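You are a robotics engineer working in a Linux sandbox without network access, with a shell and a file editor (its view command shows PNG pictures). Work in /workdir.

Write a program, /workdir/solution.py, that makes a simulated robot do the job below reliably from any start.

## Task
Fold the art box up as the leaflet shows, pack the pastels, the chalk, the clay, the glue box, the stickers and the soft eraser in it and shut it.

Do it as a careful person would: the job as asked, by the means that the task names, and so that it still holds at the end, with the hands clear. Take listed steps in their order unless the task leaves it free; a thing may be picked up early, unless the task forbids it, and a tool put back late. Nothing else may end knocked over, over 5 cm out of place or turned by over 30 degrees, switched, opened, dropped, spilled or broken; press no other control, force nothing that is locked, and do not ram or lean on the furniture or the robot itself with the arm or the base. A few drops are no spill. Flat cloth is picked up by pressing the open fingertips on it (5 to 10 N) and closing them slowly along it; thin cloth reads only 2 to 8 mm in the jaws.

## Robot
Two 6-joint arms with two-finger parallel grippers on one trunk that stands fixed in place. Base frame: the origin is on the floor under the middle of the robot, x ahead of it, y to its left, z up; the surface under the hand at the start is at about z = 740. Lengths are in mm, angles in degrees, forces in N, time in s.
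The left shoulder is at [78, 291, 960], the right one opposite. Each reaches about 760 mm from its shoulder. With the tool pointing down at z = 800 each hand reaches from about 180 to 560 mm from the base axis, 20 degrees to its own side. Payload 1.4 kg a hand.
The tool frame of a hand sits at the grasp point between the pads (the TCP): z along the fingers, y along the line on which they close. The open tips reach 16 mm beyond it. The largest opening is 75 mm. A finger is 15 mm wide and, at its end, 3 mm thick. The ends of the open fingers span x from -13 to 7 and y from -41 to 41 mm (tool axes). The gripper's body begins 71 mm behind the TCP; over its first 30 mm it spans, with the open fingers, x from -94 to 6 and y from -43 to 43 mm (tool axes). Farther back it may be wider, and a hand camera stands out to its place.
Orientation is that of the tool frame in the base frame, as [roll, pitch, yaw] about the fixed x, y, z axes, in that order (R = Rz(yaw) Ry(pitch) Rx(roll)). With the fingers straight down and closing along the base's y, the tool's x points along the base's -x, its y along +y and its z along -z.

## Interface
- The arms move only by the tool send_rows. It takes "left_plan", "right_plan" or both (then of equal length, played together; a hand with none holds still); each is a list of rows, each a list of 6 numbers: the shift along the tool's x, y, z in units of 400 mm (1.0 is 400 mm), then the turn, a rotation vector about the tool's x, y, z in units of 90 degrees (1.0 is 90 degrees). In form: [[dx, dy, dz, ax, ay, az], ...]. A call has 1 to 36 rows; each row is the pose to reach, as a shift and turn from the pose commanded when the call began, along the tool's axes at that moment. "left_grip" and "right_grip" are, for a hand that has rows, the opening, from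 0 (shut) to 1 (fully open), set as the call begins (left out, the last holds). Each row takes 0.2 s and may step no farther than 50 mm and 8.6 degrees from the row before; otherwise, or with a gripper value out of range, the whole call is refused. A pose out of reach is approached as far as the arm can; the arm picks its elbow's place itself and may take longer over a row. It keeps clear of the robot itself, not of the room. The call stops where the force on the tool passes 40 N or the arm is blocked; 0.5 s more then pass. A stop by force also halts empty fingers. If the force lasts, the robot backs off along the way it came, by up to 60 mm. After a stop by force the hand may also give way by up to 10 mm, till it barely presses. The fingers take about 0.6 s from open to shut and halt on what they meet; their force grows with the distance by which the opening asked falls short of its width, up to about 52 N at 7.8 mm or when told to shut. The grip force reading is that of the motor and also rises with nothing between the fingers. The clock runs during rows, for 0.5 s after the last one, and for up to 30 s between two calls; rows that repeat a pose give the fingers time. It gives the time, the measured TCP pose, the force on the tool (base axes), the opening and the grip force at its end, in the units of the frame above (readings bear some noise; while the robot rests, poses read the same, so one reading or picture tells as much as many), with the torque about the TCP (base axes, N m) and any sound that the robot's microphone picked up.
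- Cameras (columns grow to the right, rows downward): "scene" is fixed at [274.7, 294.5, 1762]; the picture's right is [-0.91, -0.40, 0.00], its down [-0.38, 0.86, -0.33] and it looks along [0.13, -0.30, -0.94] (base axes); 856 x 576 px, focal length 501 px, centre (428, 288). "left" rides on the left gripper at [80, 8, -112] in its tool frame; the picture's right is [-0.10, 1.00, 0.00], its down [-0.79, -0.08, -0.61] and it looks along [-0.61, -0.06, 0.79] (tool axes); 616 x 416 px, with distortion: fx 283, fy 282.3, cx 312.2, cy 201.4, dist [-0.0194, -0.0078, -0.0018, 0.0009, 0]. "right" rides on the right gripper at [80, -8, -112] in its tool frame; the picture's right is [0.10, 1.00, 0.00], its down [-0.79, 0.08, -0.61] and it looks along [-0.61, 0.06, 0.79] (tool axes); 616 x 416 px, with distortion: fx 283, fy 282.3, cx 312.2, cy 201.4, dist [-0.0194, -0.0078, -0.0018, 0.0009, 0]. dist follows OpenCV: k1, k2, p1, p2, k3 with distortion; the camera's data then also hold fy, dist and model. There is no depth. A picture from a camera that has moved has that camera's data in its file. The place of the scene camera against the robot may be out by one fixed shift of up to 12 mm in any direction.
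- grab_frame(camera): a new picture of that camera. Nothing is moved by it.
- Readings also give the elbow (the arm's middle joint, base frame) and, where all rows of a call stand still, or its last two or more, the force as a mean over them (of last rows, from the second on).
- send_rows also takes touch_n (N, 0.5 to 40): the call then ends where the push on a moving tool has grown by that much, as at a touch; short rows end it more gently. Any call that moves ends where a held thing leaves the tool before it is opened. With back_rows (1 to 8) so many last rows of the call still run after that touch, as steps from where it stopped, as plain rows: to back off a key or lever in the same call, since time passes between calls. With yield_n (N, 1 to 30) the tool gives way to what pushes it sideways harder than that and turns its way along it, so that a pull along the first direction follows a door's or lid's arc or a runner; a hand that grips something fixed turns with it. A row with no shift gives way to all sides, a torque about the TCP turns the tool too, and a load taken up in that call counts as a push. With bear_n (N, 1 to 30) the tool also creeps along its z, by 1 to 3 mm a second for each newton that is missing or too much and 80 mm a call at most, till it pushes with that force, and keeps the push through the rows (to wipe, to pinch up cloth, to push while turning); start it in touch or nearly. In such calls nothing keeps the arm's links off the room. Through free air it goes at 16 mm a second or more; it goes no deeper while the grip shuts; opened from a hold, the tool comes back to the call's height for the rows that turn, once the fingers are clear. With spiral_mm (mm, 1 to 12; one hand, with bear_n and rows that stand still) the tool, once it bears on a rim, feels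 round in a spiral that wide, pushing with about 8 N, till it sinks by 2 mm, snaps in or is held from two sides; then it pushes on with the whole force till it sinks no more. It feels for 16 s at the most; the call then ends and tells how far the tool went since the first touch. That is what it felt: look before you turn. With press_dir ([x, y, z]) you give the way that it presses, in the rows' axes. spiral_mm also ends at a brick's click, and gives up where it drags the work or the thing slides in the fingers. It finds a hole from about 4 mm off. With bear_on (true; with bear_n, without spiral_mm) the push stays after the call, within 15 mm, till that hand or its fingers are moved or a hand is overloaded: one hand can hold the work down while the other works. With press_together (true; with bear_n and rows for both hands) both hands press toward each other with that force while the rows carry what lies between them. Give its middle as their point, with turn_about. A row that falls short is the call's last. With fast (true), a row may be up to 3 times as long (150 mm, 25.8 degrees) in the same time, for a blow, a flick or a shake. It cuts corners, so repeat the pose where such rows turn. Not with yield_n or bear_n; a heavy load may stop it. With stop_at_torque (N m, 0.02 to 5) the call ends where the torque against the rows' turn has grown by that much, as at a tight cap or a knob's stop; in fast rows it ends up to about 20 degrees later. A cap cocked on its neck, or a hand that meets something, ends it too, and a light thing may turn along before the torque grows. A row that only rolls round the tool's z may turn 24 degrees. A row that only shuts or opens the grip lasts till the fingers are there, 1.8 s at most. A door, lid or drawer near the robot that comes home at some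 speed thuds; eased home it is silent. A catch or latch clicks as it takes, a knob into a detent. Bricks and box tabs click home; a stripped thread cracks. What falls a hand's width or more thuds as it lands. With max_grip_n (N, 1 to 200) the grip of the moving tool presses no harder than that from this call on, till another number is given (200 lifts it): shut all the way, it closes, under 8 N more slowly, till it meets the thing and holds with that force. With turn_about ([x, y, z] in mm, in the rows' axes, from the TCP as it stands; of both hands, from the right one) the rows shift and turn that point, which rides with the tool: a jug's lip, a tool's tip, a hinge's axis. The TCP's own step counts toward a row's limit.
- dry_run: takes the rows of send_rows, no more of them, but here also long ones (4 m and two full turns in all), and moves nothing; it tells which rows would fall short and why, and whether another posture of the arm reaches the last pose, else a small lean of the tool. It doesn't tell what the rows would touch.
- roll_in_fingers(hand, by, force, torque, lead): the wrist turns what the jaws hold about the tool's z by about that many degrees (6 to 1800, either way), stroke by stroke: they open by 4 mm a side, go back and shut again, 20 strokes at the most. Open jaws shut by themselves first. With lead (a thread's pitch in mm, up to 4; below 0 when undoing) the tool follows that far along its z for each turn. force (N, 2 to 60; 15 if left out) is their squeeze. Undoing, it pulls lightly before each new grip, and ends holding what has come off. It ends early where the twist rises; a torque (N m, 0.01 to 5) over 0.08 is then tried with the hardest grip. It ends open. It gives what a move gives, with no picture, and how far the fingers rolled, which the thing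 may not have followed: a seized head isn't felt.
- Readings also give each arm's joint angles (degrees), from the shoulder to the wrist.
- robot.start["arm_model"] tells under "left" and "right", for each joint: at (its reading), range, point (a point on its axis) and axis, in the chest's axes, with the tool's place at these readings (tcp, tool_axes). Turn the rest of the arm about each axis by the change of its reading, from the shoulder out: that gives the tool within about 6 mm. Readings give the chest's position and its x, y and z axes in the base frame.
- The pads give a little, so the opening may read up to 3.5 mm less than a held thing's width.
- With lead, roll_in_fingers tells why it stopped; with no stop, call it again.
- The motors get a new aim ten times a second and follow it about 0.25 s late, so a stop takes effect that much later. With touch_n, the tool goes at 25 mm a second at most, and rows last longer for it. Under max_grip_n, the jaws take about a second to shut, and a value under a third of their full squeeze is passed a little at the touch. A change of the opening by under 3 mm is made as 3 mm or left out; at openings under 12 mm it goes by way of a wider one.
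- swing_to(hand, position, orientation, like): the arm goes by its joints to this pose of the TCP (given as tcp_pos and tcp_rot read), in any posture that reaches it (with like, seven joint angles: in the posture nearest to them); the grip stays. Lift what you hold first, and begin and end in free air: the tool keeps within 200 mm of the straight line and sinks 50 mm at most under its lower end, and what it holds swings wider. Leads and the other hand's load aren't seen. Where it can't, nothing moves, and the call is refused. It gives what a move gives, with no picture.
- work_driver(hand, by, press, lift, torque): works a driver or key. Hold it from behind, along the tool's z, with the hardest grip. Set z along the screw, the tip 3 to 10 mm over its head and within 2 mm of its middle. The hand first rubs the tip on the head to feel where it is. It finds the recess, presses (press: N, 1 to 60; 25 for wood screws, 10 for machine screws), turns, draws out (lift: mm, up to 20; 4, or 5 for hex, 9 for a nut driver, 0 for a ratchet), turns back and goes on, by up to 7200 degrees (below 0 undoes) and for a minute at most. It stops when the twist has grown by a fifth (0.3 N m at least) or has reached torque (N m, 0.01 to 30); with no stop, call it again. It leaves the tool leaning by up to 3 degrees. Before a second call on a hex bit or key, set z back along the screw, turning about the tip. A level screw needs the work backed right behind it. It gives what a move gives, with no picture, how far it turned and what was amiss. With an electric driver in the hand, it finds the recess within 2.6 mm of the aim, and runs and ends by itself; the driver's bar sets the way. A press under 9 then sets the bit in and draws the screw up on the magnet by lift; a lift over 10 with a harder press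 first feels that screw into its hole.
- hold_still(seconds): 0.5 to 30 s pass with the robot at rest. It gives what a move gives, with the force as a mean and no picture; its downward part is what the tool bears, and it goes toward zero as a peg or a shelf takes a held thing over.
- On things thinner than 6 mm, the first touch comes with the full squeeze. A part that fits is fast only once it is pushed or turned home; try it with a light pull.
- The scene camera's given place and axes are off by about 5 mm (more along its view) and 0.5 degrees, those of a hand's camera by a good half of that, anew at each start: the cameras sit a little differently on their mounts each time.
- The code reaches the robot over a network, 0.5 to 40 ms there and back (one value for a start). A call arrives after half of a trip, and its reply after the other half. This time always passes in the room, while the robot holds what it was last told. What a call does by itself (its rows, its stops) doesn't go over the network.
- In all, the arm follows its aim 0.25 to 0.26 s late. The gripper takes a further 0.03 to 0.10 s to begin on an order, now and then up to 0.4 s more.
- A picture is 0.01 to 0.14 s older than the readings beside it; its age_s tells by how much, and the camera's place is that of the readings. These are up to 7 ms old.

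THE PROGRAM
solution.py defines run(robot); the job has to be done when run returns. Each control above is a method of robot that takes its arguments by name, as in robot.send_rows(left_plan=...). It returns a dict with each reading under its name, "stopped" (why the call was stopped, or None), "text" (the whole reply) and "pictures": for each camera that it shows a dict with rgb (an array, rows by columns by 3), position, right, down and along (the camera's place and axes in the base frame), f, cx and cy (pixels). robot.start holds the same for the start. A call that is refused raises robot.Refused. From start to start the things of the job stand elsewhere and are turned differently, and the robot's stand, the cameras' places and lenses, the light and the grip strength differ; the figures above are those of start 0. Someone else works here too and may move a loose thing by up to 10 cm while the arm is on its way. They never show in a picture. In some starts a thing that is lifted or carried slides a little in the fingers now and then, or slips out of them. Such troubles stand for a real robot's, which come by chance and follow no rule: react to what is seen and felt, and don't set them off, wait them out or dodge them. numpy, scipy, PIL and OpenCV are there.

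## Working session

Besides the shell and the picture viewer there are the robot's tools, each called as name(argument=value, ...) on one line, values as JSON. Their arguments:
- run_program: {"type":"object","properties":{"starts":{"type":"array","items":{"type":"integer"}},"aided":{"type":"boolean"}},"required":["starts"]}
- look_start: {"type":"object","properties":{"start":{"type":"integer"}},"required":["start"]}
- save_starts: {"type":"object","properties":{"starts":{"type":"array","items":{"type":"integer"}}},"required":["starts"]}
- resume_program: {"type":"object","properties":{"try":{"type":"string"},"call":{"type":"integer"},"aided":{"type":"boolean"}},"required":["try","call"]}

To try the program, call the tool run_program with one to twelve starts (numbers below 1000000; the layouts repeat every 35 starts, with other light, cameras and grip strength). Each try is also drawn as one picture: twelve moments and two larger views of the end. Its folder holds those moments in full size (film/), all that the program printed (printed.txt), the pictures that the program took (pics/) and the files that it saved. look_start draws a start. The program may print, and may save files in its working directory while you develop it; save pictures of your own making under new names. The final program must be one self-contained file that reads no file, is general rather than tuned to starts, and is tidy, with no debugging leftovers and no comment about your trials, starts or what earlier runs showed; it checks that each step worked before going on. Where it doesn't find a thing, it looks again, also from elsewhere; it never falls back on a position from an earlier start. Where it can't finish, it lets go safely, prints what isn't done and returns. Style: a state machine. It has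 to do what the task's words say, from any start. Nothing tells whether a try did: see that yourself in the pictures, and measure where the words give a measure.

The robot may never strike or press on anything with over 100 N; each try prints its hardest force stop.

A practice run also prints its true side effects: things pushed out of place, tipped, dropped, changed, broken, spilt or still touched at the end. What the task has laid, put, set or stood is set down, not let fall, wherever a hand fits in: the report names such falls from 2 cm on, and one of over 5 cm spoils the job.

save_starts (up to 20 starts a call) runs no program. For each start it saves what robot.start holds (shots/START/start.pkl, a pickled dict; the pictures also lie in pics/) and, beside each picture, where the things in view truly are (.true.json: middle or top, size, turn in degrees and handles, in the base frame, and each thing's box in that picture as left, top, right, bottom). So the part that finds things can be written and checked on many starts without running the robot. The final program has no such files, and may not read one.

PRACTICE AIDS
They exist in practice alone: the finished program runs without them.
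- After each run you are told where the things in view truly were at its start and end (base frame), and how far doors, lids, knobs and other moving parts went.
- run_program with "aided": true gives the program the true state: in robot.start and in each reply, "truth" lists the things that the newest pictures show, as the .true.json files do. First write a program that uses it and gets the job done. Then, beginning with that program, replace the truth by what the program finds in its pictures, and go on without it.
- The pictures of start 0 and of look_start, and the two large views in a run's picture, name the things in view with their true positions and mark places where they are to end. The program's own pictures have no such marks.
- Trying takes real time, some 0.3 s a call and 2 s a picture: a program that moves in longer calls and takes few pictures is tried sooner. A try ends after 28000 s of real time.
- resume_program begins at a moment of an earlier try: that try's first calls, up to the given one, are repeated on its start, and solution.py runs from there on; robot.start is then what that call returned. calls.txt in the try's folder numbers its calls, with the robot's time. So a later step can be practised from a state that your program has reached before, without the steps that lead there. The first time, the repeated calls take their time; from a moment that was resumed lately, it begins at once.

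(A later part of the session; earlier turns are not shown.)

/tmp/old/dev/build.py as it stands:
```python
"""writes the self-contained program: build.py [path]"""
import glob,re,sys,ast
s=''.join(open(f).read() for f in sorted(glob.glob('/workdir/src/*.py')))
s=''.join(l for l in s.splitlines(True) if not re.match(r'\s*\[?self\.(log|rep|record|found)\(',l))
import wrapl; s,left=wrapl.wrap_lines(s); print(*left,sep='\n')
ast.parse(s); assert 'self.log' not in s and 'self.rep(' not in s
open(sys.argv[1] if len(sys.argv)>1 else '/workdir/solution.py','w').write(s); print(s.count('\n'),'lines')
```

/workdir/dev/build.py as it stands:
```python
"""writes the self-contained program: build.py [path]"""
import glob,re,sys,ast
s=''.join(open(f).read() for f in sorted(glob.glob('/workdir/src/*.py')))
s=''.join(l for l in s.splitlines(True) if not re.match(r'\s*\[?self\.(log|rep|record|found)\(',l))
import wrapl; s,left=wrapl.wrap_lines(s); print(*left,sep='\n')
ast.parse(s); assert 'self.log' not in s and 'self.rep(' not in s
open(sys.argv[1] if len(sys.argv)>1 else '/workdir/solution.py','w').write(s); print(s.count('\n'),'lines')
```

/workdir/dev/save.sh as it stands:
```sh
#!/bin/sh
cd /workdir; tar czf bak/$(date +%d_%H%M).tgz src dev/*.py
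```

```bash
cd /workdir/dev; sh save.sh; python3 build.py; cp ../solution.py ../bak/solution_116.py; python3 -m pyflakes ../solution.py 2>&1 | head; grep -n "self.log\|self.rep\|/workdir\|open(" ../solution.py | head; diff ../bak/solution_109.py ../solution.py
```

```text
3017 lines
python3.13: No module named pyflakes
1065:        self.reported = self.reflect(pose(reply[self.name + '_tcp_pos'], turn))
1069:            self.command = self.goal = self.reported
1078:        return self.kin.forward(self.q) @ inv(self.plain.forward(self.q)) @ self.reported
1112:        self.robot, self.reply = robot, robot.start
1118:        self.note(self.reply)
1121:        self.reply = {name: value for name, value in reply.items() if name != 'pictures'}
2416:            if arm.opening > 20 and 'left the tool' not in str(self.reply['stopped']):
1494c1494
<     """The ways to twist an ear in: all at once, or only part of the way."""
---
>     """The ways to twist an ear in: all at once, or part of the way if it then springs back less far than it stands."""
1499c1499,1500
<             for slant in (78, 90, 105) for camera in (1, -1) for lead in (0, 10) for end in ends if end > now + 45]
---
>             for slant in (78, 90, 105) for camera in (1, -1) for lead in (0, 10)
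>             for end in ends if end > 135 or end / 2 > now + 5]
1897a1899,1901
> GIVE = 4  # by how much the usual margins may be narrowed where there is no way within them
> 
> 
2060c2064
<     def best_way(self, arm, ways, places=None):
---
>     def best_way(self, arm, ways, places=None, give=0):
2068c2072
<             return k == 0 or min(self.room_for(box, fixed_only=self.pressing) for box in boxes) > 12
---
>             return k == 0 or min(self.room_for(box, fixed_only=self.pressing) for box in boxes) > 12 - 3 * give
2076c2080
<             options += [(way.worth + costs[k], min(slack[k], 12), k, way) for k in np.flatnonzero(slack > 2)]
---
>             options += [(way.worth + costs[k], min(slack[k], 12), k, way) for k in np.flatnonzero(slack > 2 - give / 2)]
2079c2083
<             least = max(2, best[0] - worth) if best else 2
---
>             least = max(2 - give, best[0] - worth) if best else 2 - give
2100c2104,2105
<             best = self.best_way(arm, ways, self.places(wanted))
---
>             places = self.places(wanted)
>             best = self.best_way(arm, ways, places) or self.best_way(arm, ways, places, GIVE)
2145c2150
<         self.slip_over(arm, self.box[panel] @ grip)
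---
>         self.slip_over(arm, self.box.but(**{panel: states[0].angles[panel]})[panel] @ grip)
2567c2572
<     def work_places(self, along):
---
>     def work_places(self, along, give):
2569,2571c2574,2576
<         table, choices = self.table, tray_ways(along)
<         places = np.array([on_table(*p)
<                            for p in itertools.product(range(370, 476, 15), range(-194, 63, 16), range(-40, 1, 5))])
---
>         table, choices, least = self.table, tray_ways(along), 2 - give / 2
>         grid = itertools.product(range(370, 476, 15), range(-194, 63, 8 if give else 16), range(-40, 1, 5))
>         places = np.array(list(itertools.starmap(on_table, grid)))
2574c2579
<             places, slack = places[slack > 2], slack[slack > 2]
---
>             places, slack = places[slack > least], slack[slack > least]
2578c2583
<         for place, worth in zip(places[slack > 2], np.minimum(slack[slack > 2], 7)):
---
>         for place, worth in zip(places[slack > least], np.minimum(slack[slack > least], 7)):
2598a2604,2610
>     def work_options(self):
>         """The best places for making the tray: first with the usual margins, then with narrowed ones."""
>         for give in (0, GIVE):
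>             places = sorted((option for along in FRONT_HOOKS for option in self.work_places(along, give)),
>                             key=lambda option: -option[0])
>             yield from ((give, *option[1:]) for option in places[:120])
> 
2604,2606c2616
<         places = sorted((option for along in FRONT_HOOKS for option in self.work_places(along)),
<                         key=lambda option: -option[0])
<         for _, self.place, crowded, self.along in places[:120]:
---
>         for give, self.place, crowded, self.along in self.work_options():
2610,2611c2620,2621
<             if all(cleared.best_way(self.right, ways) for ways in tray_ways(self.along)[::-1]):
<                 ease, start = max(cleared.hooking_places(), key=lambda pair: pair[0])
---
>             if all(cleared.best_way(self.right, ways, give=give) for ways in tray_ways(self.along)[::-1]):
>                 ease, start = max(cleared.hooking_places(give), key=lambda pair: pair[0])
2632c2642
<     def hooking(self, floor, margin):
---
>     def hooking(self, floor, margin, give=0):
2636,2638c2646,2650
<         if (self.off_edge(app(floor, SIDE_EDGE[:3, 3]), margin) and there.room_for(there.box) > -8
<                 and there.margin(self.left, carry_path(floor, self.place), 20, skip=[*PANELS, 'partner']).min() > 2):
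<             return (there.best_way(self.right, far_press_ways()) or [-np.inf])[0]
---
>         if (self.off_edge(app(floor, SIDE_EDGE[:3, 3]), margin) and there.room_for(there.box) > -8 - give
>                 and self.left.trunk_room(self.left.solve(floor @ poses_of(SIDE_HOOK))[0]).min() > 4 - give
>                 and there.margin(self.left, carry_path(floor, self.place), 20,
>                                  skip=[*PANELS, 'partner']).min() > 2 - give):
>             return (there.best_way(self.right, far_press_ways(), give=give) or [-np.inf])[0]
2641c2653
<     def hooking_places(self):
---
>     def hooking_places(self, give):
2647c2659
<             yield self.hooking(floor, 23) - abs(shift) / 8 - turn / 4 - tight / 6, floor
---
>             yield self.hooking(floor, 23, give) - abs(shift) / 8 - turn / 4 - tight / 6, floor
2660,2662c2672,2680
<         if (gap(self.box.floor, self.stops[-1]) < NEARLY).all() and self.hooking(self.box.floor, 11) > -np.inf:
<             self.stops = self.stops[-1:]
<             return 'hook_side'
---
>         miss = gap(self.box.floor, self.stops[-1])
>         if (miss < NEARLY).all():
>             # drawing it on would gain little
>             give = GIVE * ((miss < NEARLY / 4).all() or self.visits['drag_blank'] > 5)
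>             if self.hooking(self.box.floor, 11, give) > -np.inf:
>                 self.stops = self.stops[-1:]
>                 return 'hook_side'
>             if self.hooking(self.stops[-1], 11, GIVE) == -np.inf:
>                 return 'plan_work'
2743c2761
<         self.inspect(self.right, **{ear: (-40, 120)})
---
>         self.inspect(self.right, **{ear: (-40, self.box.angles[ear] + 5)})
2758c2776,2779
<         return 'roll_front' if self.box.angles['front'] > 25 else 'raise_front'
---
>         if self.box.angles['front'] > 25:
>             return 'roll_front'
>         self.inspect(self.right, **FRONT_EARS)
>         return 'front_ears'
```

run_program(starts=[3115,3116,3117,3118,3119,3120,3121,3122,3123,3124,3125,3126], aided=false)

```text
start 3115: the program ran to its end; ended at 886 s after 497 calls; force stops 0; side effects: none; picture: runs/116_start3115/film.png
truly, at the start (base frame, mm): art box middle [523.0, -47.0, 741.0], turned -22.0 degrees; pastels middle [557.0, 374.0, 748.0], turned -116.0 degrees; art box inside top [524.0, -46.0, 743.0], turned -22.0 degrees; chalk middle [407.0, 266.0, 750.0], turned -54.0 degrees; clay middle [367.0, 392.0, 749.0], turned 12.0 degrees; glue box middle [397.0, -404.0, 750.0], turned 89.0 degrees; stickers middle [399.0, -304.0, 750.0], turned -73.0 degrees; soft eraser middle [659.0, -300.0, 748.0], turned -97.0 degrees; art box left front ear middle [363.0, -105.0, 741.0], turned to -0.0 degrees (shut 90.0, open 0.0); art box left side middle [404.0, 0.0, 741.0], turned to 0.0 degrees (shut 90.0, open 0.0); art box wall top middle [471.0, -180.0, 741.0], turned to -0.0 degrees (shut 90.0, open 0.0); art box front wall middle [482.0, -153.0, 741.0], turned to -0.0 degrees (shut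 90.0, open 0.0); art box inner wall middle [460.0, -208.0, 741.0], turned to -0.0 degrees (shut 90.0, open 0.0); art box left back ear middle [446.0, 104.0, 741.0], turned to 0.0 degrees (shut 90.0, open 0.0); art box left lid wing middle [497.0, 205.0, 741.0], turned to 0.0 degrees (shut 90.0, open 0.0); art box back wall middle [565.0, 58.0, 741.0], turned to -0.0 degrees (shut 90.0, open 0.0)
truly, at the end (base frame, mm): art box middle [403.0, -40.0, 741.0], turned 9.0 degrees; art box wall top middle [415.0, -123.0, 795.0], turned to 89.8 degrees (shut 90.0, open 0.0); art box front wall middle [416.0, -126.0, 768.0], turned to 89.5 degrees (shut 90.0, open 0.0); art box inner wall middle [415.0, -119.0, 768.0], turned to 89.4 degrees (shut 90.0, open 0.0); art box lid flap middle [414.0, -114.0, 770.0], turned to 86.6 degrees (shut 90.0, open 0.0); art box left side middle [302.0, -56.0, 768.0], turned to 89.8 degrees (shut 90.0, open 0.0); art box left lid wing middle [305.0, -51.0, 773.0], turned to 88.1 degrees (shut 90.0, open 0.0); art box back wall middle [389.0, 47.0, 768.0], turned to 87.7 degrees (shut 90.0, open 0.0); art box lid middle [401.0, -33.0, 793.0], turned to 93.2 degrees (shut 90.0, open 0.0); art box right side middle [503.0, -25.0, 768.0], turned to 89.7 degrees (shut 90.0, open 0.0)
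truly, parts that move: art box left front ear turns from 90 (shut) to 0 (open) degrees: -0 at the start, -77.6 to 144.7 on the way, 89.6 at the end; art box left side turns from 90 (shut) to 0 (open) degrees: 0 at the start, -0.3 to 161 on the way, 89.8 at the end; art box wall top turns from 90 (shut) to 0 (open) degrees: -0 at the start, -0 to 97.3 on the way, 89.8 at the end; art box front wall turns from 90 (shut) to 0 (open) degrees: -0 at the start, -0 to 90.5 on the way, 89.5 at the end; art box inner wall turns from 90 (shut) to 0 (open) degrees: -0 at the start, -0 to 120.3 on the way, 89.4 at the end; art box left back ear turns from 90 (shut) to 0 (open) degrees: 0 at the start, -77.6 to 172 on the way, 89.6 at the end; art box left lid wing turns from 90 (shut) to 0 (open) degrees: 0 at the start, 0 to 150 on the way, 88.1 at the end; art box back wall turns from 90 (shut) to 0 (open) degrees: -0 at the start, -2 to 90.5 on the way, 87.7 at the end
The box is folded up, packed and shut.

start 3116: the program ran to its end; ended at 892 s after 476 calls; force stops 0; side effects: none; picture: runs/116_start3116/film.png
truly, at the start (base frame, mm): art box middle [451.0, -93.0, 741.0], turned -18.0 degrees; pastels middle [402.0, 380.0, 748.0], turned -176.0 degrees; art box inside top [452.0, -92.0, 743.0], turned -18.0 degrees; chalk middle [520.0, 353.0, 750.0], turned -43.0 degrees; clay middle [404.0, 477.0, 749.0], turned 125.0 degrees; glue box middle [311.0, -371.0, 750.0], turned -176.0 degrees; stickers middle [406.0, -365.0, 750.0], turned 68.0 degrees; soft eraser middle [561.0, -368.0, 748.0], turned -144.0 degrees; art box left lid wing middle [410.0, 157.0, 741.0], turned to 0.0 degrees (shut 90.0, open 0.0); art box left back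 ear middle [365.0, 54.0, 741.0], turned to 0.0 degrees (shut 90.0, open 0.0); art box left front ear middle [294.0, -160.0, 741.0], turned to -0.0 degrees (shut 90.0, open 0.0); art box left side middle [329.0, -53.0, 741.0], turned to 0.0 degrees (shut 90.0, open 0.0); art box front wall middle [416.0, -201.0, 741.0], turned to -0.0 degrees (shut 90.0, open 0.0); art box wall top middle [406.0, -229.0, 741.0], turned to -0.0 degrees (shut 90.0, open 0.0); art box lid middle [520.0, 117.0, 741.0], turned to 0.0 degrees (shut 90.0, open 0.0); art box inner wall middle [397.0, -257.0, 741.0], turned to -0.0 degrees (shut 90.0, open 0.0)
truly, at the end (base frame, mm): art box wall top middle [390.0, -126.0, 795.0], turned to 80.9 degrees (shut 90.0, open 0.0); art box front wall middle [390.0, -130.0, 768.0], turned to 89.5 degrees (shut 90.0, open 0.0); art box inner wall middle [389.0, -123.0, 770.0], turned to 98.2 degrees (shut 90.0, open 0.0); art box lid flap middle [388.0, -118.0, 767.0], turned to 85.7 degrees (shut 90.0, open 0.0); art box left side middle [276.0, -61.0, 768.0], turned to 89.7 degrees (shut 90.0, open 0.0); art box left lid wing middle [280.0, -56.0, 771.0], turned to 90.7 degrees (shut 90.0, open 0.0); art box lid middle [375.0, -37.0, 792.0], turned to 94.1 degrees (shut 90.0, open 0.0); art box back wall middle [362.0, 42.0, 768.0], turned to 87.7 degrees (shut 90.0, open 0.0); art box right lid wing middle [471.0, -24.0, 771.0], turned to 91.3 degrees (shut 90.0, open 0.0); art box right side middle [476.0, -27.0, 768.0], turned to 89.7 degrees (shut 90.0, open 0.0)
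truly, parts that move: art box left lid wing turns from 90 (shut) to 0 (open) degrees: 0 at the start, 0 to 154.2 on the way, 90.7 at the end; art box left back ear turns from 90 (shut) to 0 (open) degrees: 0 at the start, -77.3 to 172 on the way, 90.4 at the end; art box left front ear turns from 90 (shut) to 0 (open) degrees: -0 at the start, -77.3 to 145.1 on the way, 89.6 at the end; art box left side turns from 90 (shut) to 0 (open) degrees: 0 at the start, 0 to 160.9 on the way, 89.7 at the end; art box front wall turns from 90 (shut) to 0 (open) degrees: -0 at the start, -0 to 90.5 on the way, 89.5 at the end; art box wall top turns from 90 (shut) to 0 (open) degrees: -0 at the start, -0 to 91.7 on the way, 80.9 at the end; art box lid turns from 90 (shut) to 0 (open) degrees: 0 at the start, -1.6 to 94.6 on the way, 94.1 at the end; art box inner wall turns from 90 (shut) to 0 (open) degrees: -0 at the start, -0 to 121.2 on the way, 98.2 at the end
The box is folded up, packed and shut.

start 3117: the program ran to its end; ended at 887 s after 491 calls; force stops 0; side effects: none; picture: runs/116_start3117/film.png
truly, at the start (base frame, mm): art box middle [399.0, -88.0, 741.0], turned 6.0 degrees; pastels middle [450.0, 363.0, 748.0], turned -93.0 degrees; art box inside top [399.0, -86.0, 743.0], turned 6.0 degrees; chalk middle [532.0, 271.0, 750.0], turned -74.0 degrees; clay middle [630.0, 369.0, 749.0], turned -69.0 degrees; glue box middle [565.0, -395.0, 750.0], turned -17.0 degrees; stickers middle [347.0, -390.0, 750.0], turned 85.0 degrees; soft eraser middle [431.0, -406.0, 748.0], turned -134.0 degrees; art box front wall middle [411.0, -200.0, 741.0], turned to -0.0 degrees (shut 90.0, open 0.0); art box wall top middle [415.0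, -230.0, 741.0], turned to -0.0 degrees (shut 90.0, open 0.0); art box inner wall middle [418.0, -259.0, 741.0], turned to -0.0 degrees (shut 90.0, open 0.0); art box left front ear middle [284.0, -214.0, 741.0], turned to -0.0 degrees (shut 90.0, open 0.0); art box right front ear middle [539.0, -186.0, 741.0], turned to -0.0 degrees (shut 90.0, open 0.0); art box left side middle [272.0, -102.0, 741.0], turned to 0.0 degrees (shut 90.0, open 0.0); art box right side middle [526.0, -74.0, 741.0], turned to 0.0 degrees (shut 90.0, open 0.0); art box lid flap middle [363.0, 235.0, 741.0], turned to 0.0 degrees (shut 90.0, open 0.0)
truly, at the end (base frame, mm): art box wall top middle [387.0, -122.0, 795.0], turned to 88.9 degrees (shut 90.0, open 0.0); art box front wall middle [387.0, -125.0, 768.0], turned to 89.5 degrees (shut 90.0, open 0.0); art box inner wall middle [386.0, -118.0, 769.0], turned to 90.3 degrees (shut 90.0, open 0.0); art box lid flap middle [385.0, -114.0, 766.0], turned to 85.2 degrees (shut 90.0, open 0.0); art box left side middle [273.0, -56.0, 768.0], turned to 89.9 degrees (shut 90.0, open 0.0); art box back wall middle [359.0, 47.0, 768.0], turned to 87.7 degrees (shut 90.0, open 0.0); art box left lid wing middle [276.0, -51.0, 770.0], turned to 88.2 degrees (shut 90.0, open 0.0); art box lid middle [372.0, -33.0, 791.0], turned to 94.6 degrees (shut 90.0, open 0.0); art box right lid wing middle [468.0, -20.0, 770.0], turned to 91.3 degrees (shut 90.0, open 0.0); art box right side middle [473.0, -23.0, 768.0], turned to 89.7 degrees (shut 90.0, open 0.0)
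truly, parts that move: art box front wall turns from 90 (shut) to 0 (open) degrees: -0 at the start, -0 to 90.5 on the way, 89.5 at the end; art box wall top turns from 90 (shut) to 0 (open) degrees: -0 at the start, -0 to 97 on the way, 88.9 at the end; art box inner wall turns from 90 (shut) to 0 (open) degrees: -0 at the start, -0 to 120.3 on the way, 90.3 at the end; art box left front ear turns from 90 (shut) to 0 (open) degrees: -0 at the start, -77.5 to 144.9 on the way, 89.6 at the end; art box right front ear turns from 90 (shut) to 0 (open) degrees: -0 at the start, -65.9 to 145.5 on the way, 89.6 at the end; art box left side turns from 90 (shut) to 0 (open) degrees: 0 at the start, 0 to 160.9 on the way, 89.9 at the end; art box right side turns from 90 (shut) to 0 (open) degrees: 0 at the start, 0 to 158.4 on the way, 89.7 at the end; art box lid flap turns from 90 (shut) to 0 (open) degrees: 0 at the start, -0.1 to 148.4 on the way, 85.2 at the end
The box is folded up, packed and shut.

start 3118: the program ran to its end; ended at 938 s after 499 calls; force stops 0; side effects: none; picture: runs/116_start3118/film.png
truly, at the start (base frame, mm): art box middle [386.0, -65.0, 741.0], turned 33.0 degrees; pastels middle [287.0, 365.0, 748.0], turned -161.0 degrees; art box inside top [385.0, -63.0, 743.0], turned 33.0 degrees; chalk middle [549.0, 138.0, 750.0], turned 64.0 degrees; clay middle [525.0, 376.0, 749.0], turned 152.0 degrees; glue box middle [523.0, -315.0, 750.0], turned -30.0 degrees; stickers middle [295.0, -345.0, 750.0], turned -108.0 degrees; soft eraser middle [560.0, -407.0, 748.0], turned -45.0 degrees; art box left side middle [278.0, -134.0, 741.0], turned to 0.0 degrees (shut 90.0, open 0.0); art box left front ear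 middle [340.0, -229.0, 741.0], turned to -0.0 degrees (shut 90.0, open 0.0); art box left back ear middle [218.0, -40.0, 741.0], turned to 0.0 degrees (shut 90.0, open 0.0); art box front wall middle [448.0, -160.0, 741.0], turned to -0.0 degrees (shut 90.0, open 0.0); art box wall top middle [464.0, -185.0, 741.0], turned to -0.0 degrees (shut 90.0, open 0.0); art box back wall middle [325.0, 30.0, 741.0], turned to -0.0 degrees (shut 90.0, open 0.0); art box inner wall middle [480.0, -210.0, 741.0], turned to -0.0 degrees (shut 90.0, open 0.0); art box left lid wing middle [165.0, 60.0, 741.0], turned to 0.0 degrees (shut 90.0, open 0.0)
truly, at the end (base frame, mm): art box inside top [374.0, -28.0, 743.0], turned 10.0 degrees; art box wall top middle [388.0, -112.0, 795.0], turned to 89.3 degrees (shut 90.0, open 0.0); art box front wall middle [389.0, -116.0, 768.0], turned to 89.5 degrees (shut 90.0, open 0.0); art box inner wall middle [388.0, -108.0, 769.0], turned to 89.9 degrees (shut 90.0, open 0.0); art box lid flap middle [387.0, -104.0, 766.0], turned to 85.3 degrees (shut 90.0, open 0.0); art box back wall middle [359.0, 56.0, 768.0], turned to 87.7 degrees (shut 90.0, open 0.0); art box left side middle [274.0, -47.0, 768.0], turned to 89.7 degrees (shut 90.0, open 0.0); art box left lid wing middle [277.0, -42.0, 771.0], turned to 88.1 degrees (shut 90.0, open 0.0); art box lid middle [373.0, -23.0, 791.0], turned to 94.5 degrees (shut 90.0, open 0.0); art box right lid wing middle [470.0, -9.0, 771.0], turned to 88.1 degrees (shut 90.0, open 0.0); art box right side middle [474.0, -13.0, 768.0], turned to 89.7 degrees (shut 90.0, open 0.0)
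truly, parts that move: art box left side turns from 90 (shut) to 0 (open) degrees: 0 at the start, 0 to 161.3 on the way, 89.7 at the end; art box left front ear turns from 90 (shut) to 0 (open) degrees: -0 at the start, -78.8 to 144.7 on the way, 89.6 at the end; art box left back ear turns from 90 (shut) to 0 (open) degrees: 0 at the start, -78.7 to 172 on the way, 90.2 at the end; art box front wall turns from 90 (shut) to 0 (open) degrees: -0 at the start, -0 to 90.5 on the way, 89.5 at the end; art box wall top turns from 90 (shut) to 0 (open) degrees: -0 at the start, -0 to 97.3 on the way, 89.3 at the end; art box back wall turns from 90 (shut) to 0 (open) degrees: -0 at the start, -2.1 to 90.5 on the way, 87.7 at the end; art box inner wall turns from 90 (shut) to 0 (open) degrees: -0 at the start, -0 to 120.5 on the way, 89.9 at the end; art box left lid wing turns from 90 (shut) to 0 (open) degrees: 0 at the start, 0 to 149.2 on the way, 88.1 at the end
The box is folded up, packed and shut.

start 3119: the program ran to its end; ended at 1167 s after 639 calls; force stops 0; side effects: none; picture: runs/116_start3119/film.png
truly, at the start (base frame, mm): art box middle [420.0, -366.0, 741.0], turned -38.0 degrees; pastels middle [653.0, 64.0, 748.0], turned 143.0 degrees; art box inside top [421.0, -365.0, 743.0], turned -38.0 degrees; chalk middle [702.0, -84.0, 750.0], turned 128.0 degrees; clay middle [505.0, 8.0, 749.0], turned -29.0 degrees; glue box middle [88.0, -512.0, 750.0], turned -110.0 degrees; stickers middle [216.0, -611.0, 750.0], turned -5.0 degrees; soft eraser middle [337.0, -622.0, 748.0], turned -35.0 degrees; art box left front ear middle [250.0, -377.0, 741.0], turned to -0.0 degrees (shut 90.0, open 0.0); art box left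 side middle [319.0, -288.0, 741.0], turned to 0.0 degrees (shut 90.0, open 0.0); art box front wall middle [351.0, -456.0, 741.0], turned to -0.0 degrees (shut 90.0, open 0.0); art box wall top middle [333.0, -480.0, 741.0], turned to -0.0 degrees (shut 90.0, open 0.0); art box inner wall middle [315.0, -503.0, 741.0], turned to -0.0 degrees (shut 90.0, open 0.0); art box left back ear middle [388.0, -199.0, 741.0], turned to 0.0 degrees (shut 90.0, open 0.0); art box right front ear middle [453.0, -534.0, 741.0], turned to -0.0 degrees (shut 90.0, open 0.0); art box back wall middle [489.0, -277.0, 741.0], turned to -0.0 degrees (shut 90.0, open 0.0)
truly, at the end (base frame, mm): art box middle [423.0, -141.0, 741.0], turned 9.0 degrees; art box wall top middle [437.0, -223.0, 795.0], turned to 87.8 degrees (shut 90.0, open 0.0); art box front wall middle [437.0, -227.0, 768.0], turned to 89.5 degrees (shut 90.0, open 0.0); art box inner wall middle [436.0, -220.0, 769.0], turned to 91.5 degrees (shut 90.0, open 0.0); art box lid flap middle [435.0, -215.0, 768.0], turned to 86.1 degrees (shut 90.0, open 0.0); art box left side middle [323.0, -157.0, 768.0], turned to 89.7 degrees (shut 90.0, open 0.0); art box left lid wing middle [327.0, -153.0, 772.0], turned to 91.2 degrees (shut 90.0, open 0.0); art box lid middle [422.0, -134.0, 792.0], turned to 93.7 degrees (shut 90.0, open 0.0); art box back wall middle [409.0, -54.0, 768.0], turned to 87.7 degrees (shut 90.0, open 0.0); art box right side middle [524.0, -124.0, 768.0], turned to 89.7 degrees (shut 90.0, open 0.0); art kit leaflet middle [744.0, -410.0, 873.0], turned -131.0 degrees
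truly, parts that move: art box left front ear turns from 90 (shut) to 0 (open) degrees: -0 at the start, -77.8 to 145.2 on the way, 89.8 at the end; art box left side turns from 90 (shut) to 0 (open) degrees: 0 at the start, -0.4 to 161 on the way, 89.7 at the end; art box front wall turns from 90 (shut) to 0 (open) degrees: -0 at the start, -0 to 90.5 on the way, 89.5 at the end; art box wall top turns from 90 (shut) to 0 (open) degrees: -0 at the start, -0 to 97.5 on the way, 87.8 at the end; art box inner wall turns from 90 (shut) to 0 (open) degrees: -0 at the start, -0 to 120 on the way, 91.5 at the end; art box left back ear turns from 90 (shut) to 0 (open) degrees: 0 at the start, -77.8 to 172 on the way, 89.5 at the end; art box right front ear turns from 90 (shut) to 0 (open) degrees: -0 at the start, -72.5 to 145.8 on the way, 89.6 at the end; art box back wall turns from 90 (shut) to 0 (open) degrees: -0 at the start, -2.2 to 90.5 on the way, 87.7 at the end
The box is folded up, packed and shut.

start 3120: the program ran to its end; ended at 937 s after 508 calls; force stops 0; side effects: none; picture: runs/116_start3120/film.png
truly, at the start (base frame, mm): art box middle [386.0, -16.0, 741.0], turned 12.0 degrees; pastels middle [308.0, 534.0, 748.0], turned 38.0 degrees; art box inside top [386.0, -14.0, 743.0], turned 12.0 degrees; chalk middle [392.0, 419.0, 750.0], turned -82.0 degrees; clay middle [587.0, 338.0, 749.0], turned -77.0 degrees; glue box middle [357.0, -349.0, 750.0], turned 40.0 degrees; stickers middle [542.0, -322.0, 750.0], turned -97.0 degrees; soft eraser middle [304.0, -258.0, 748.0], turned -74.0 degrees; art box left side middle [261.0, -43.0, 741.0], turned to 0.0 degrees (shut 90.0, open 0.0); art box left front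 ear middle [285.0, -153.0, 741.0], turned to -0.0 degrees (shut 90.0, open 0.0); art box left back ear middle [237.0, 67.0, 741.0], turned to 0.0 degrees (shut 90.0, open 0.0); art box front wall middle [411.0, -126.0, 741.0], turned to -0.0 degrees (shut 90.0, open 0.0); art box wall top middle [417.0, -155.0, 741.0], turned to -0.0 degrees (shut 90.0, open 0.0); art box lid flap middle [316.0, 302.0, 741.0], turned to 0.0 degrees (shut 90.0, open 0.0); art box back wall middle [362.0, 95.0, 741.0], turned to -0.0 degrees (shut 90.0, open 0.0); art box inner wall middle [423.0, -184.0, 741.0], turned to -0.0 degrees (shut 90.0, open 0.0)
truly, at the end (base frame, mm): art box inside top [376.0, -37.0, 743.0], turned 10.0 degrees; art box wall top middle [390.0, -121.0, 795.0], turned to 90.3 degrees (shut 90.0, open 0.0); art box front wall middle [390.0, -124.0, 768.0], turned to 89.5 degrees (shut 90.0, open 0.0); art box inner wall middle [389.0, -117.0, 768.0], turned to 88.9 degrees (shut 90.0, open 0.0); art box lid flap middle [388.0, -113.0, 766.0], turned to 85.2 degrees (shut 90.0, open 0.0); art box left side middle [276.0, -56.0, 768.0], turned to 90.0 degrees (shut 90.0, open 0.0); art box back wall middle [361.0, 48.0, 768.0], turned to 87.8 degrees (shut 90.0, open 0.0); art box left lid wing middle [280.0, -50.0, 770.0], turned to 91.0 degrees (shut 90.0, open 0.0); art box lid middle [375.0, -32.0, 791.0], turned to 94.5 degrees (shut 90.0, open 0.0); art box right lid wing middle [471.0, -18.0, 770.0], turned to 88.4 degrees (shut 90.0, open 0.0); art box right side middle [476.0, -21.0, 768.0], turned to 89.7 degrees (shut 90.0, open 0.0)
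truly, parts that move: art box left side turns from 90 (shut) to 0 (open) degrees: 0 at the start, 0 to 161.1 on the way, 90 at the end; art box left front ear turns from 90 (shut) to 0 (open) degrees: -0 at the start, -78.2 to 145.3 on the way, 89.6 at the end; art box left back ear turns from 90 (shut) to 0 (open) degrees: 0 at the start, -78.1 to 172 on the way, 89.5 at the end; art box front wall turns from 90 (shut) to 0 (open) degrees: -0 at the start, -0 to 90.5 on the way, 89.5 at the end; art box wall top turns from 90 (shut) to 0 (open) degrees: -0 at the start, -0 to 96.4 on the way, 90.3 at the end; art box lid flap turns from 90 (shut) to 0 (open) degrees: 0 at the start, -0.1 to 148.6 on the way, 85.2 at the end; art box back wall turns from 90 (shut) to 0 (open) degrees: -0 at the start, -0.6 to 90.5 on the way, 87.8 at the end; art box inner wall turns from 90 (shut) to 0 (open) degrees: -0 at the start, -0 to 120.7 on the way, 88.9 at the end
The box is folded up, packed and shut.

start 3121: the program ran to its end; ended at 1010 s after 556 calls; force stops 0; side effects: none; picture: runs/116_start3121/film.png
truly, at the start (base frame, mm): art box middle [364.0, -77.0, 741.0], turned -25.0 degrees; pastels middle [409.0, 345.0, 748.0], turned 141.0 degrees; art box inside top [365.0, -75.0, 743.0], turned -25.0 degrees; chalk middle [275.0, 279.0, 750.0], turned 171.0 degrees; clay middle [665.0, 237.0, 749.0], turned -148.0 degrees; glue box middle [327.0, -342.0, 750.0], turned -31.0 degrees; stickers middle [458.0, -423.0, 750.0], turned 173.0 degrees; soft eraser middle [491.0, -295.0, 748.0], turned -179.0 degrees; art box left back ear middle [295.0, 79.0, 741.0], turned to 0.0 degrees (shut 90.0, open 0.0); art box right front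 ear middle [433.0, -233.0, 741.0], turned to -0.0 degrees (shut 90.0, open 0.0); art box left lid wing middle [352.0, 177.0, 741.0], turned to 0.0 degrees (shut 90.0, open 0.0); art box wall top middle [304.0, -207.0, 741.0], turned to -0.0 degrees (shut 90.0, open 0.0); art box inner wall middle [291.0, -233.0, 741.0], turned to -0.0 degrees (shut 90.0, open 0.0); art box front wall middle [316.0, -180.0, 741.0], turned to -0.0 degrees (shut 90.0, open 0.0); art box back wall middle [412.0, 26.0, 741.0], turned to -0.0 degrees (shut 90.0, open 0.0); art box left side middle [248.0, -23.0, 741.0], turned to 0.0 degrees (shut 90.0, open 0.0)
truly, at the end (base frame, mm): art box inside top [374.0, -33.0, 743.0], turned 11.0 degrees; art box wall top middle [389.0, -117.0, 795.0], turned to 90.0 degrees (shut 90.0, open 0.0); art box front wall middle [390.0, -120.0, 768.0], turned to 89.5 degrees (shut 90.0, open 0.0); art box inner wall middle [389.0, -113.0, 768.0], turned to 89.2 degrees (shut 90.0, open 0.0); art box lid flap middle [388.0, -108.0, 766.0], turned to 85.3 degrees (shut 90.0, open 0.0); art box back wall middle [358.0, 52.0, 768.0], turned to 87.8 degrees (shut 90.0, open 0.0); art box left side middle [274.0, -53.0, 768.0], turned to 89.7 degrees (shut 90.0, open 0.0); art box left lid wing middle [277.0, -48.0, 770.0], turned to 88.1 degrees (shut 90.0, open 0.0); art box lid middle [373.0, -28.0, 791.0], turned to 94.5 degrees (shut 90.0, open 0.0); art box right lid wing middle [469.0, -12.0, 770.0], turned to 88.3 degrees (shut 90.0, open 0.0); art box right side middle [474.0, -16.0, 768.0], turned to 89.7 degrees (shut 90.0, open 0.0)
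truly, parts that move: art box left back ear turns from 90 (shut) to 0 (open) degrees: 0 at the start, -77.9 to 172 on the way, 89.6 at the end; art box right front ear turns from 90 (shut) to 0 (open) degrees: -0 at the start, -76.3 to 145.4 on the way, 89.6 at the end; art box left lid wing turns from 90 (shut) to 0 (open) degrees: 0 at the start, 0 to 149.4 on the way, 88.1 at the end; art box wall top turns from 90 (shut) to 0 (open) degrees: -0 at the start, -0 to 97.3 on the way, 90 at the end; art box inner wall turns from 90 (shut) to 0 (open) degrees: -0 at the start, -0 to 120 on the way, 89.2 at the end; art box front wall turns from 90 (shut) to 0 (open) degrees: -0 at the start, -0 to 90.5 on the way, 89.5 at the end; art box back wall turns from 90 (shut) to 0 (open) degrees: -0 at the start, -2.1 to 90.5 on the way, 87.8 at the end; art box left side turns from 90 (shut) to 0 (open) degrees: 0 at the start, 0 to 161 on the way, 89.7 at the end
The box is folded up, packed and shut.

start 3122: the program ran to its end; ended at 1053 s after 618 calls; force stops 64, the hardest at 60 N; side effects: maple table is still touched; picture: runs/116_start3122/film.png
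truly, at the start (base frame, mm): art box middle [358.0, -341.0, 741.0], turned -66.0 degrees; pastels middle [771.0, -144.0, 748.0], turned -113.0 degrees; art box inside top [360.0, -340.0, 743.0], turned -66.0 degrees; chalk middle [713.0, 35.0, 750.0], turned -68.0 degrees; clay middle [643.0, -70.0, 749.0], turned -38.0 degrees; glue box middle [379.0, -687.0, 750.0], turned -41.0 degrees; stickers middle [67.0, -482.0, 750.0], turned 125.0 degrees; soft eraser middle [321.0, -582.0, 748.0], turned 133.0 degrees; art box front wall middle [255.0, -387.0, 741.0], turned to -0.0 degrees (shut 90.0, open 0.0); art box wall top middle [227.0, -399.0, 741.0], turned to -0.0 degrees (shut 90.0, open 0.0); art box inner wall middle [200.0, -410.0, 741.0], turned to -0.0 degrees (shut 90.0, open 0.0); art box right front ear middle [307.0, -503.0, 741.0], turned to -0.0 degrees (shut 90.0, open 0.0); art box left front ear middle [204.0, -269.0, 741.0], turned to -0.0 degrees (shut 90.0, open 0.0); art box right side middle [410.0, -458.0, 741.0], turned to 0.0 degrees (shut 90.0, open 0.0); art box left side middle [306.0, -224.0, 741.0], turned to 0.0 degrees (shut 90.0, open 0.0); art box back wall middle [462.0, -295.0, 741.0], turned to -0.0 degrees (shut 90.0, open 0.0)
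truly, at the end (base frame, mm): art box middle [402.0, -193.0, 741.0], turned -10.0 degrees; pastels middle [366.0, -153.0, 751.0], turned 171.0 degrees; art box inside top [402.0, -191.0, 743.0], turned -10.0 degrees; chalk middle [716.0, 35.0, 750.0], turned -70.0 degrees; clay middle [643.0, -70.0, 749.0], turned -38.0 degrees; glue box middle [449.0, -200.0, 753.0], turned 81.0 degrees; stickers middle [67.0, -482.0, 750.0], turned 125.0 degrees; soft eraser middle [287.0, -617.0, 748.0], turned 90.0 degrees; art box right lid wing middle [536.0, 5.0, 788.0], turned to 88.9 degrees (shut 90.0, open 0.0); art box wall top middle [387.0, -275.0, 794.0], turned to 91.2 degrees (shut 90.0, open 0.0); art box front wall middle [387.0, -278.0, 768.0], turned to 89.5 degrees (shut 90.0, open 0.0); art box inner wall middle [388.0, -271.0, 768.0], turned to 88.0 degrees (shut 90.0, open 0.0); art box lid flap middle [454.0, 103.0, 804.0], turned to 76.6 degrees (shut 90.0, open 0.0); art box left side middle [302.0, -175.0, 768.0], turned to 89.7 degrees (shut 90.0, open 0.0); art box lid middle [440.0, 23.0, 767.0], turned to -2.1 degrees (shut 90.0, open 0.0); art box right back ear middle [487.0, -123.0, 768.0], turned to 89.9 degrees (shut 90.0, open 0.0)
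truly, parts that move: art box front wall turns from 90 (shut) to 0 (open) degrees: -0 at the start, -0 to 90.5 on the way, 89.5 at the end; art box wall top turns from 90 (shut) to 0 (open) degrees: -0 at the start, -0 to 97.4 on the way, 91.2 at the end; art box inner wall turns from 90 (shut) to 0 (open) degrees: -0 at the start, -0 to 120 on the way, 88 at the end; art box right front ear turns from 90 (shut) to 0 (open) degrees: -0 at the start, -74.9 to 145.5 on the way, 89.8 at the end; art box left front ear turns from 90 (shut) to 0 (open) degrees: -0 at the start, -77.4 to 144.8 on the way, 89.6 at the end; art box right side turns from 90 (shut) to 0 (open) degrees: 0 at the start, 0 to 160.5 on the way, 89.6 at the end; art box left side turns from 90 (shut) to 0 (open) degrees: 0 at the start, 0 to 160.9 on the way, 89.7 at the end; art box back wall turns from 90 (shut) to 0 (open) degrees: -0 at the start, -2.1 to 27.7 on the way, 21.5 at the end
he readings are from after the stop); the commanded pose is now the measured one
recover: an arm was stopped in row 3 (left hand): the force on the tool passed its limit at 49 N (the readings are from after the stop); the commanded pose is now the measured one
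recover: an arm was stopped in row 4 (left hand): the force on the tool passed its limit at 51 N (the readings are from after the stop); the commanded pose is now the measured one
recover: an arm was stopped in row 3 (left hand): the force on the tool passed its limit at 48 N (the readings are from after the stop); the commanded pose is now the measured one
recover: an arm was stopped in row 3 (left hand): the force on the tool passed its limit at 48 N (the readings are from after the stop); the commanded pose is now the measured one
recover: an arm was stopped in row 3 (left hand): the force on the tool passed its limit at 48 N (the readings are from after the stop); the commanded pose is now the measured one
recover: an arm was stopped in row 3 (left hand): the force on the tool passed its limit at 49 N (the readings are from after the stop); the commanded pose is now the measured one
recover: an arm was stopped in row 3 (left hand): the force on the tool passed its limit at 56 N (the readings are from after the stop); the commanded pose is now the measured one
recover: an arm was stopped in row 4 (left hand): the force on the tool passed its limit at 53 N (the readings are from after the stop); the commanded pose is now the measured one
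recover: an arm was stopped in row 3 (left hand): the force on the tool passed its limit at 54 N (the readings are from after the stop); the commanded pose is now the measured one
recover: an arm was stopped in row 4 (left hand): the force on the tool passed its limit at 50 N (the readings are from after the stop); the commanded pose is now the measured one
recover: an arm was stopped in row 3 (left hand): the force on the tool passed its limit at 52 N (the readings are from after the stop); the commanded pose is now the measured one
recover: an arm was stopped in row 4 (left hand): the force on the tool passed its limit at 46 N (the readings are from after the stop); the commanded pose is now the measured one
recover: an arm was stopped in row 3 (left hand): the force on the tool passed its limit at 52 N (the readings are from after the stop); the commanded pose is now the measured one
Not done: the box is not shut.
Not packed: chalk, clay, stickers, soft eraser.

start 3123: the program ran to its end; ended at 1003 s after 580 calls; force stops 0; side effects: none; picture: runs/116_start3123/film.png
truly, at the start (base frame, mm): art box middle [410.0, -90.0, 741.0], turned 152.0 degrees; pastels middle [650.0, 228.0, 748.0], turned -2.0 degrees; art box inside top [409.0, -92.0, 743.0], turned 152.0 degrees; chalk middle [373.0, 310.0, 750.0], turned -175.0 degrees; clay middle [471.0, 400.0, 749.0], turned -46.0 degrees; glue box middle [653.0, -434.0, 750.0], turned -18.0 degrees; stickers middle [511.0, -399.0, 750.0], turned -99.0 degrees; soft eraser middle [573.0, -313.0, 748.0], turned -29.0 degrees; art box lid flap middle [258.0, -377.0, 741.0], turned to 0.0 degrees (shut 90.0, open 0.0); art box lid middle [306.0, -286.0, 741.0], turned to 0.0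 degrees (shut 90.0, open 0.0); art box left lid wing middle [408.0, -344.0, 741.0], turned to 0.0 degrees (shut 90.0, open 0.0); art box right lid wing middle [201.0, -234.0, 741.0], turned to 0.0 degrees (shut 90.0, open 0.0); art box back wall middle [357.0, -190.0, 741.0], turned to -0.0 degrees (shut 90.0, open 0.0); art box left back ear middle [470.0, -250.0, 741.0], turned to 0.0 degrees (shut 90.0, open 0.0); art box right back ear middle [244.0, -130.0, 741.0], turned to 0.0 degrees (shut 90.0, open 0.0)
truly, at the end (base frame, mm): art box middle [371.0, 33.0, 741.0], turned 171.0 degrees; art box wall top middle [384.0, 115.0, 795.0], turned to 88.5 degrees (shut 90.0, open 0.0); art box front wall middle [385.0, 118.0, 768.0], turned to 89.5 degrees (shut 90.0, open 0.0); art box inner wall middle [384.0, 111.0, 769.0], turned to 90.7 degrees (shut 90.0, open 0.0); art box back wall middle [356.0, -54.0, 768.0], turned to 87.7 degrees (shut 90.0, open 0.0); art box right side middle [270.0, 49.0, 768.0], turned to 89.7 degrees (shut 90.0, open 0.0); art box right lid wing middle [274.0, 44.0, 770.0], turned to 88.1 degrees (shut 90.0, open 0.0); art box lid middle [370.0, 26.0, 791.0], turned to 94.6 degrees (shut 90.0, open 0.0); art box right back ear middle [286.0, -38.0, 768.0], turned to 89.5 degrees (shut 90.0, open 0.0); art box left side middle [471.0, 16.0, 768.0], turned to 89.7 degrees (shut 90.0, open 0.0)
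truly, parts that move: art box lid flap turns from 90 (shut) to 0 (open) degrees: 0 at the start, -1.1 to 149.1 on the way, 85.2 at the end; art box lid turns from 90 (shut) to 0 (open) degrees: 0 at the start, -1 to 94.6 on the way, 94.6 at the end; art box left lid wing turns from 90 (shut) to 0 (open) degrees: 0 at the start, 0 to 149.7 on the way, 88.1 at the end; art box right lid wing turns from 90 (shut) to 0 (open) degrees: 0 at the start, 0 to 150.1 on the way, 88.1 at the end; art box back wall turns from 90 (shut) to 0 (open) degrees: -0 at the start, -2.1 to 90.5 on the way, 87.7 at the end; art box left back ear turns from 90 (shut) to 0 (open) degrees: 0 at the start, -76.7 to 172 on the way, 89.9 at the end; art box right back ear turns from 90 (shut) to 0 (open) degrees: 0 at the start, -78.4 to 172 on the way, 89.5 at the end; art box right front ear turns from 90 (shut) to 0 (open) degrees: -0 at the start, -78.4 to 144.7 on the way, 89.6 at the end
The box is folded up, packed and shut.

start 3124: the program ran to its end; ended at 900 s after 486 calls; force stops 0; side effects: none; picture: runs/116_start3124/film.png
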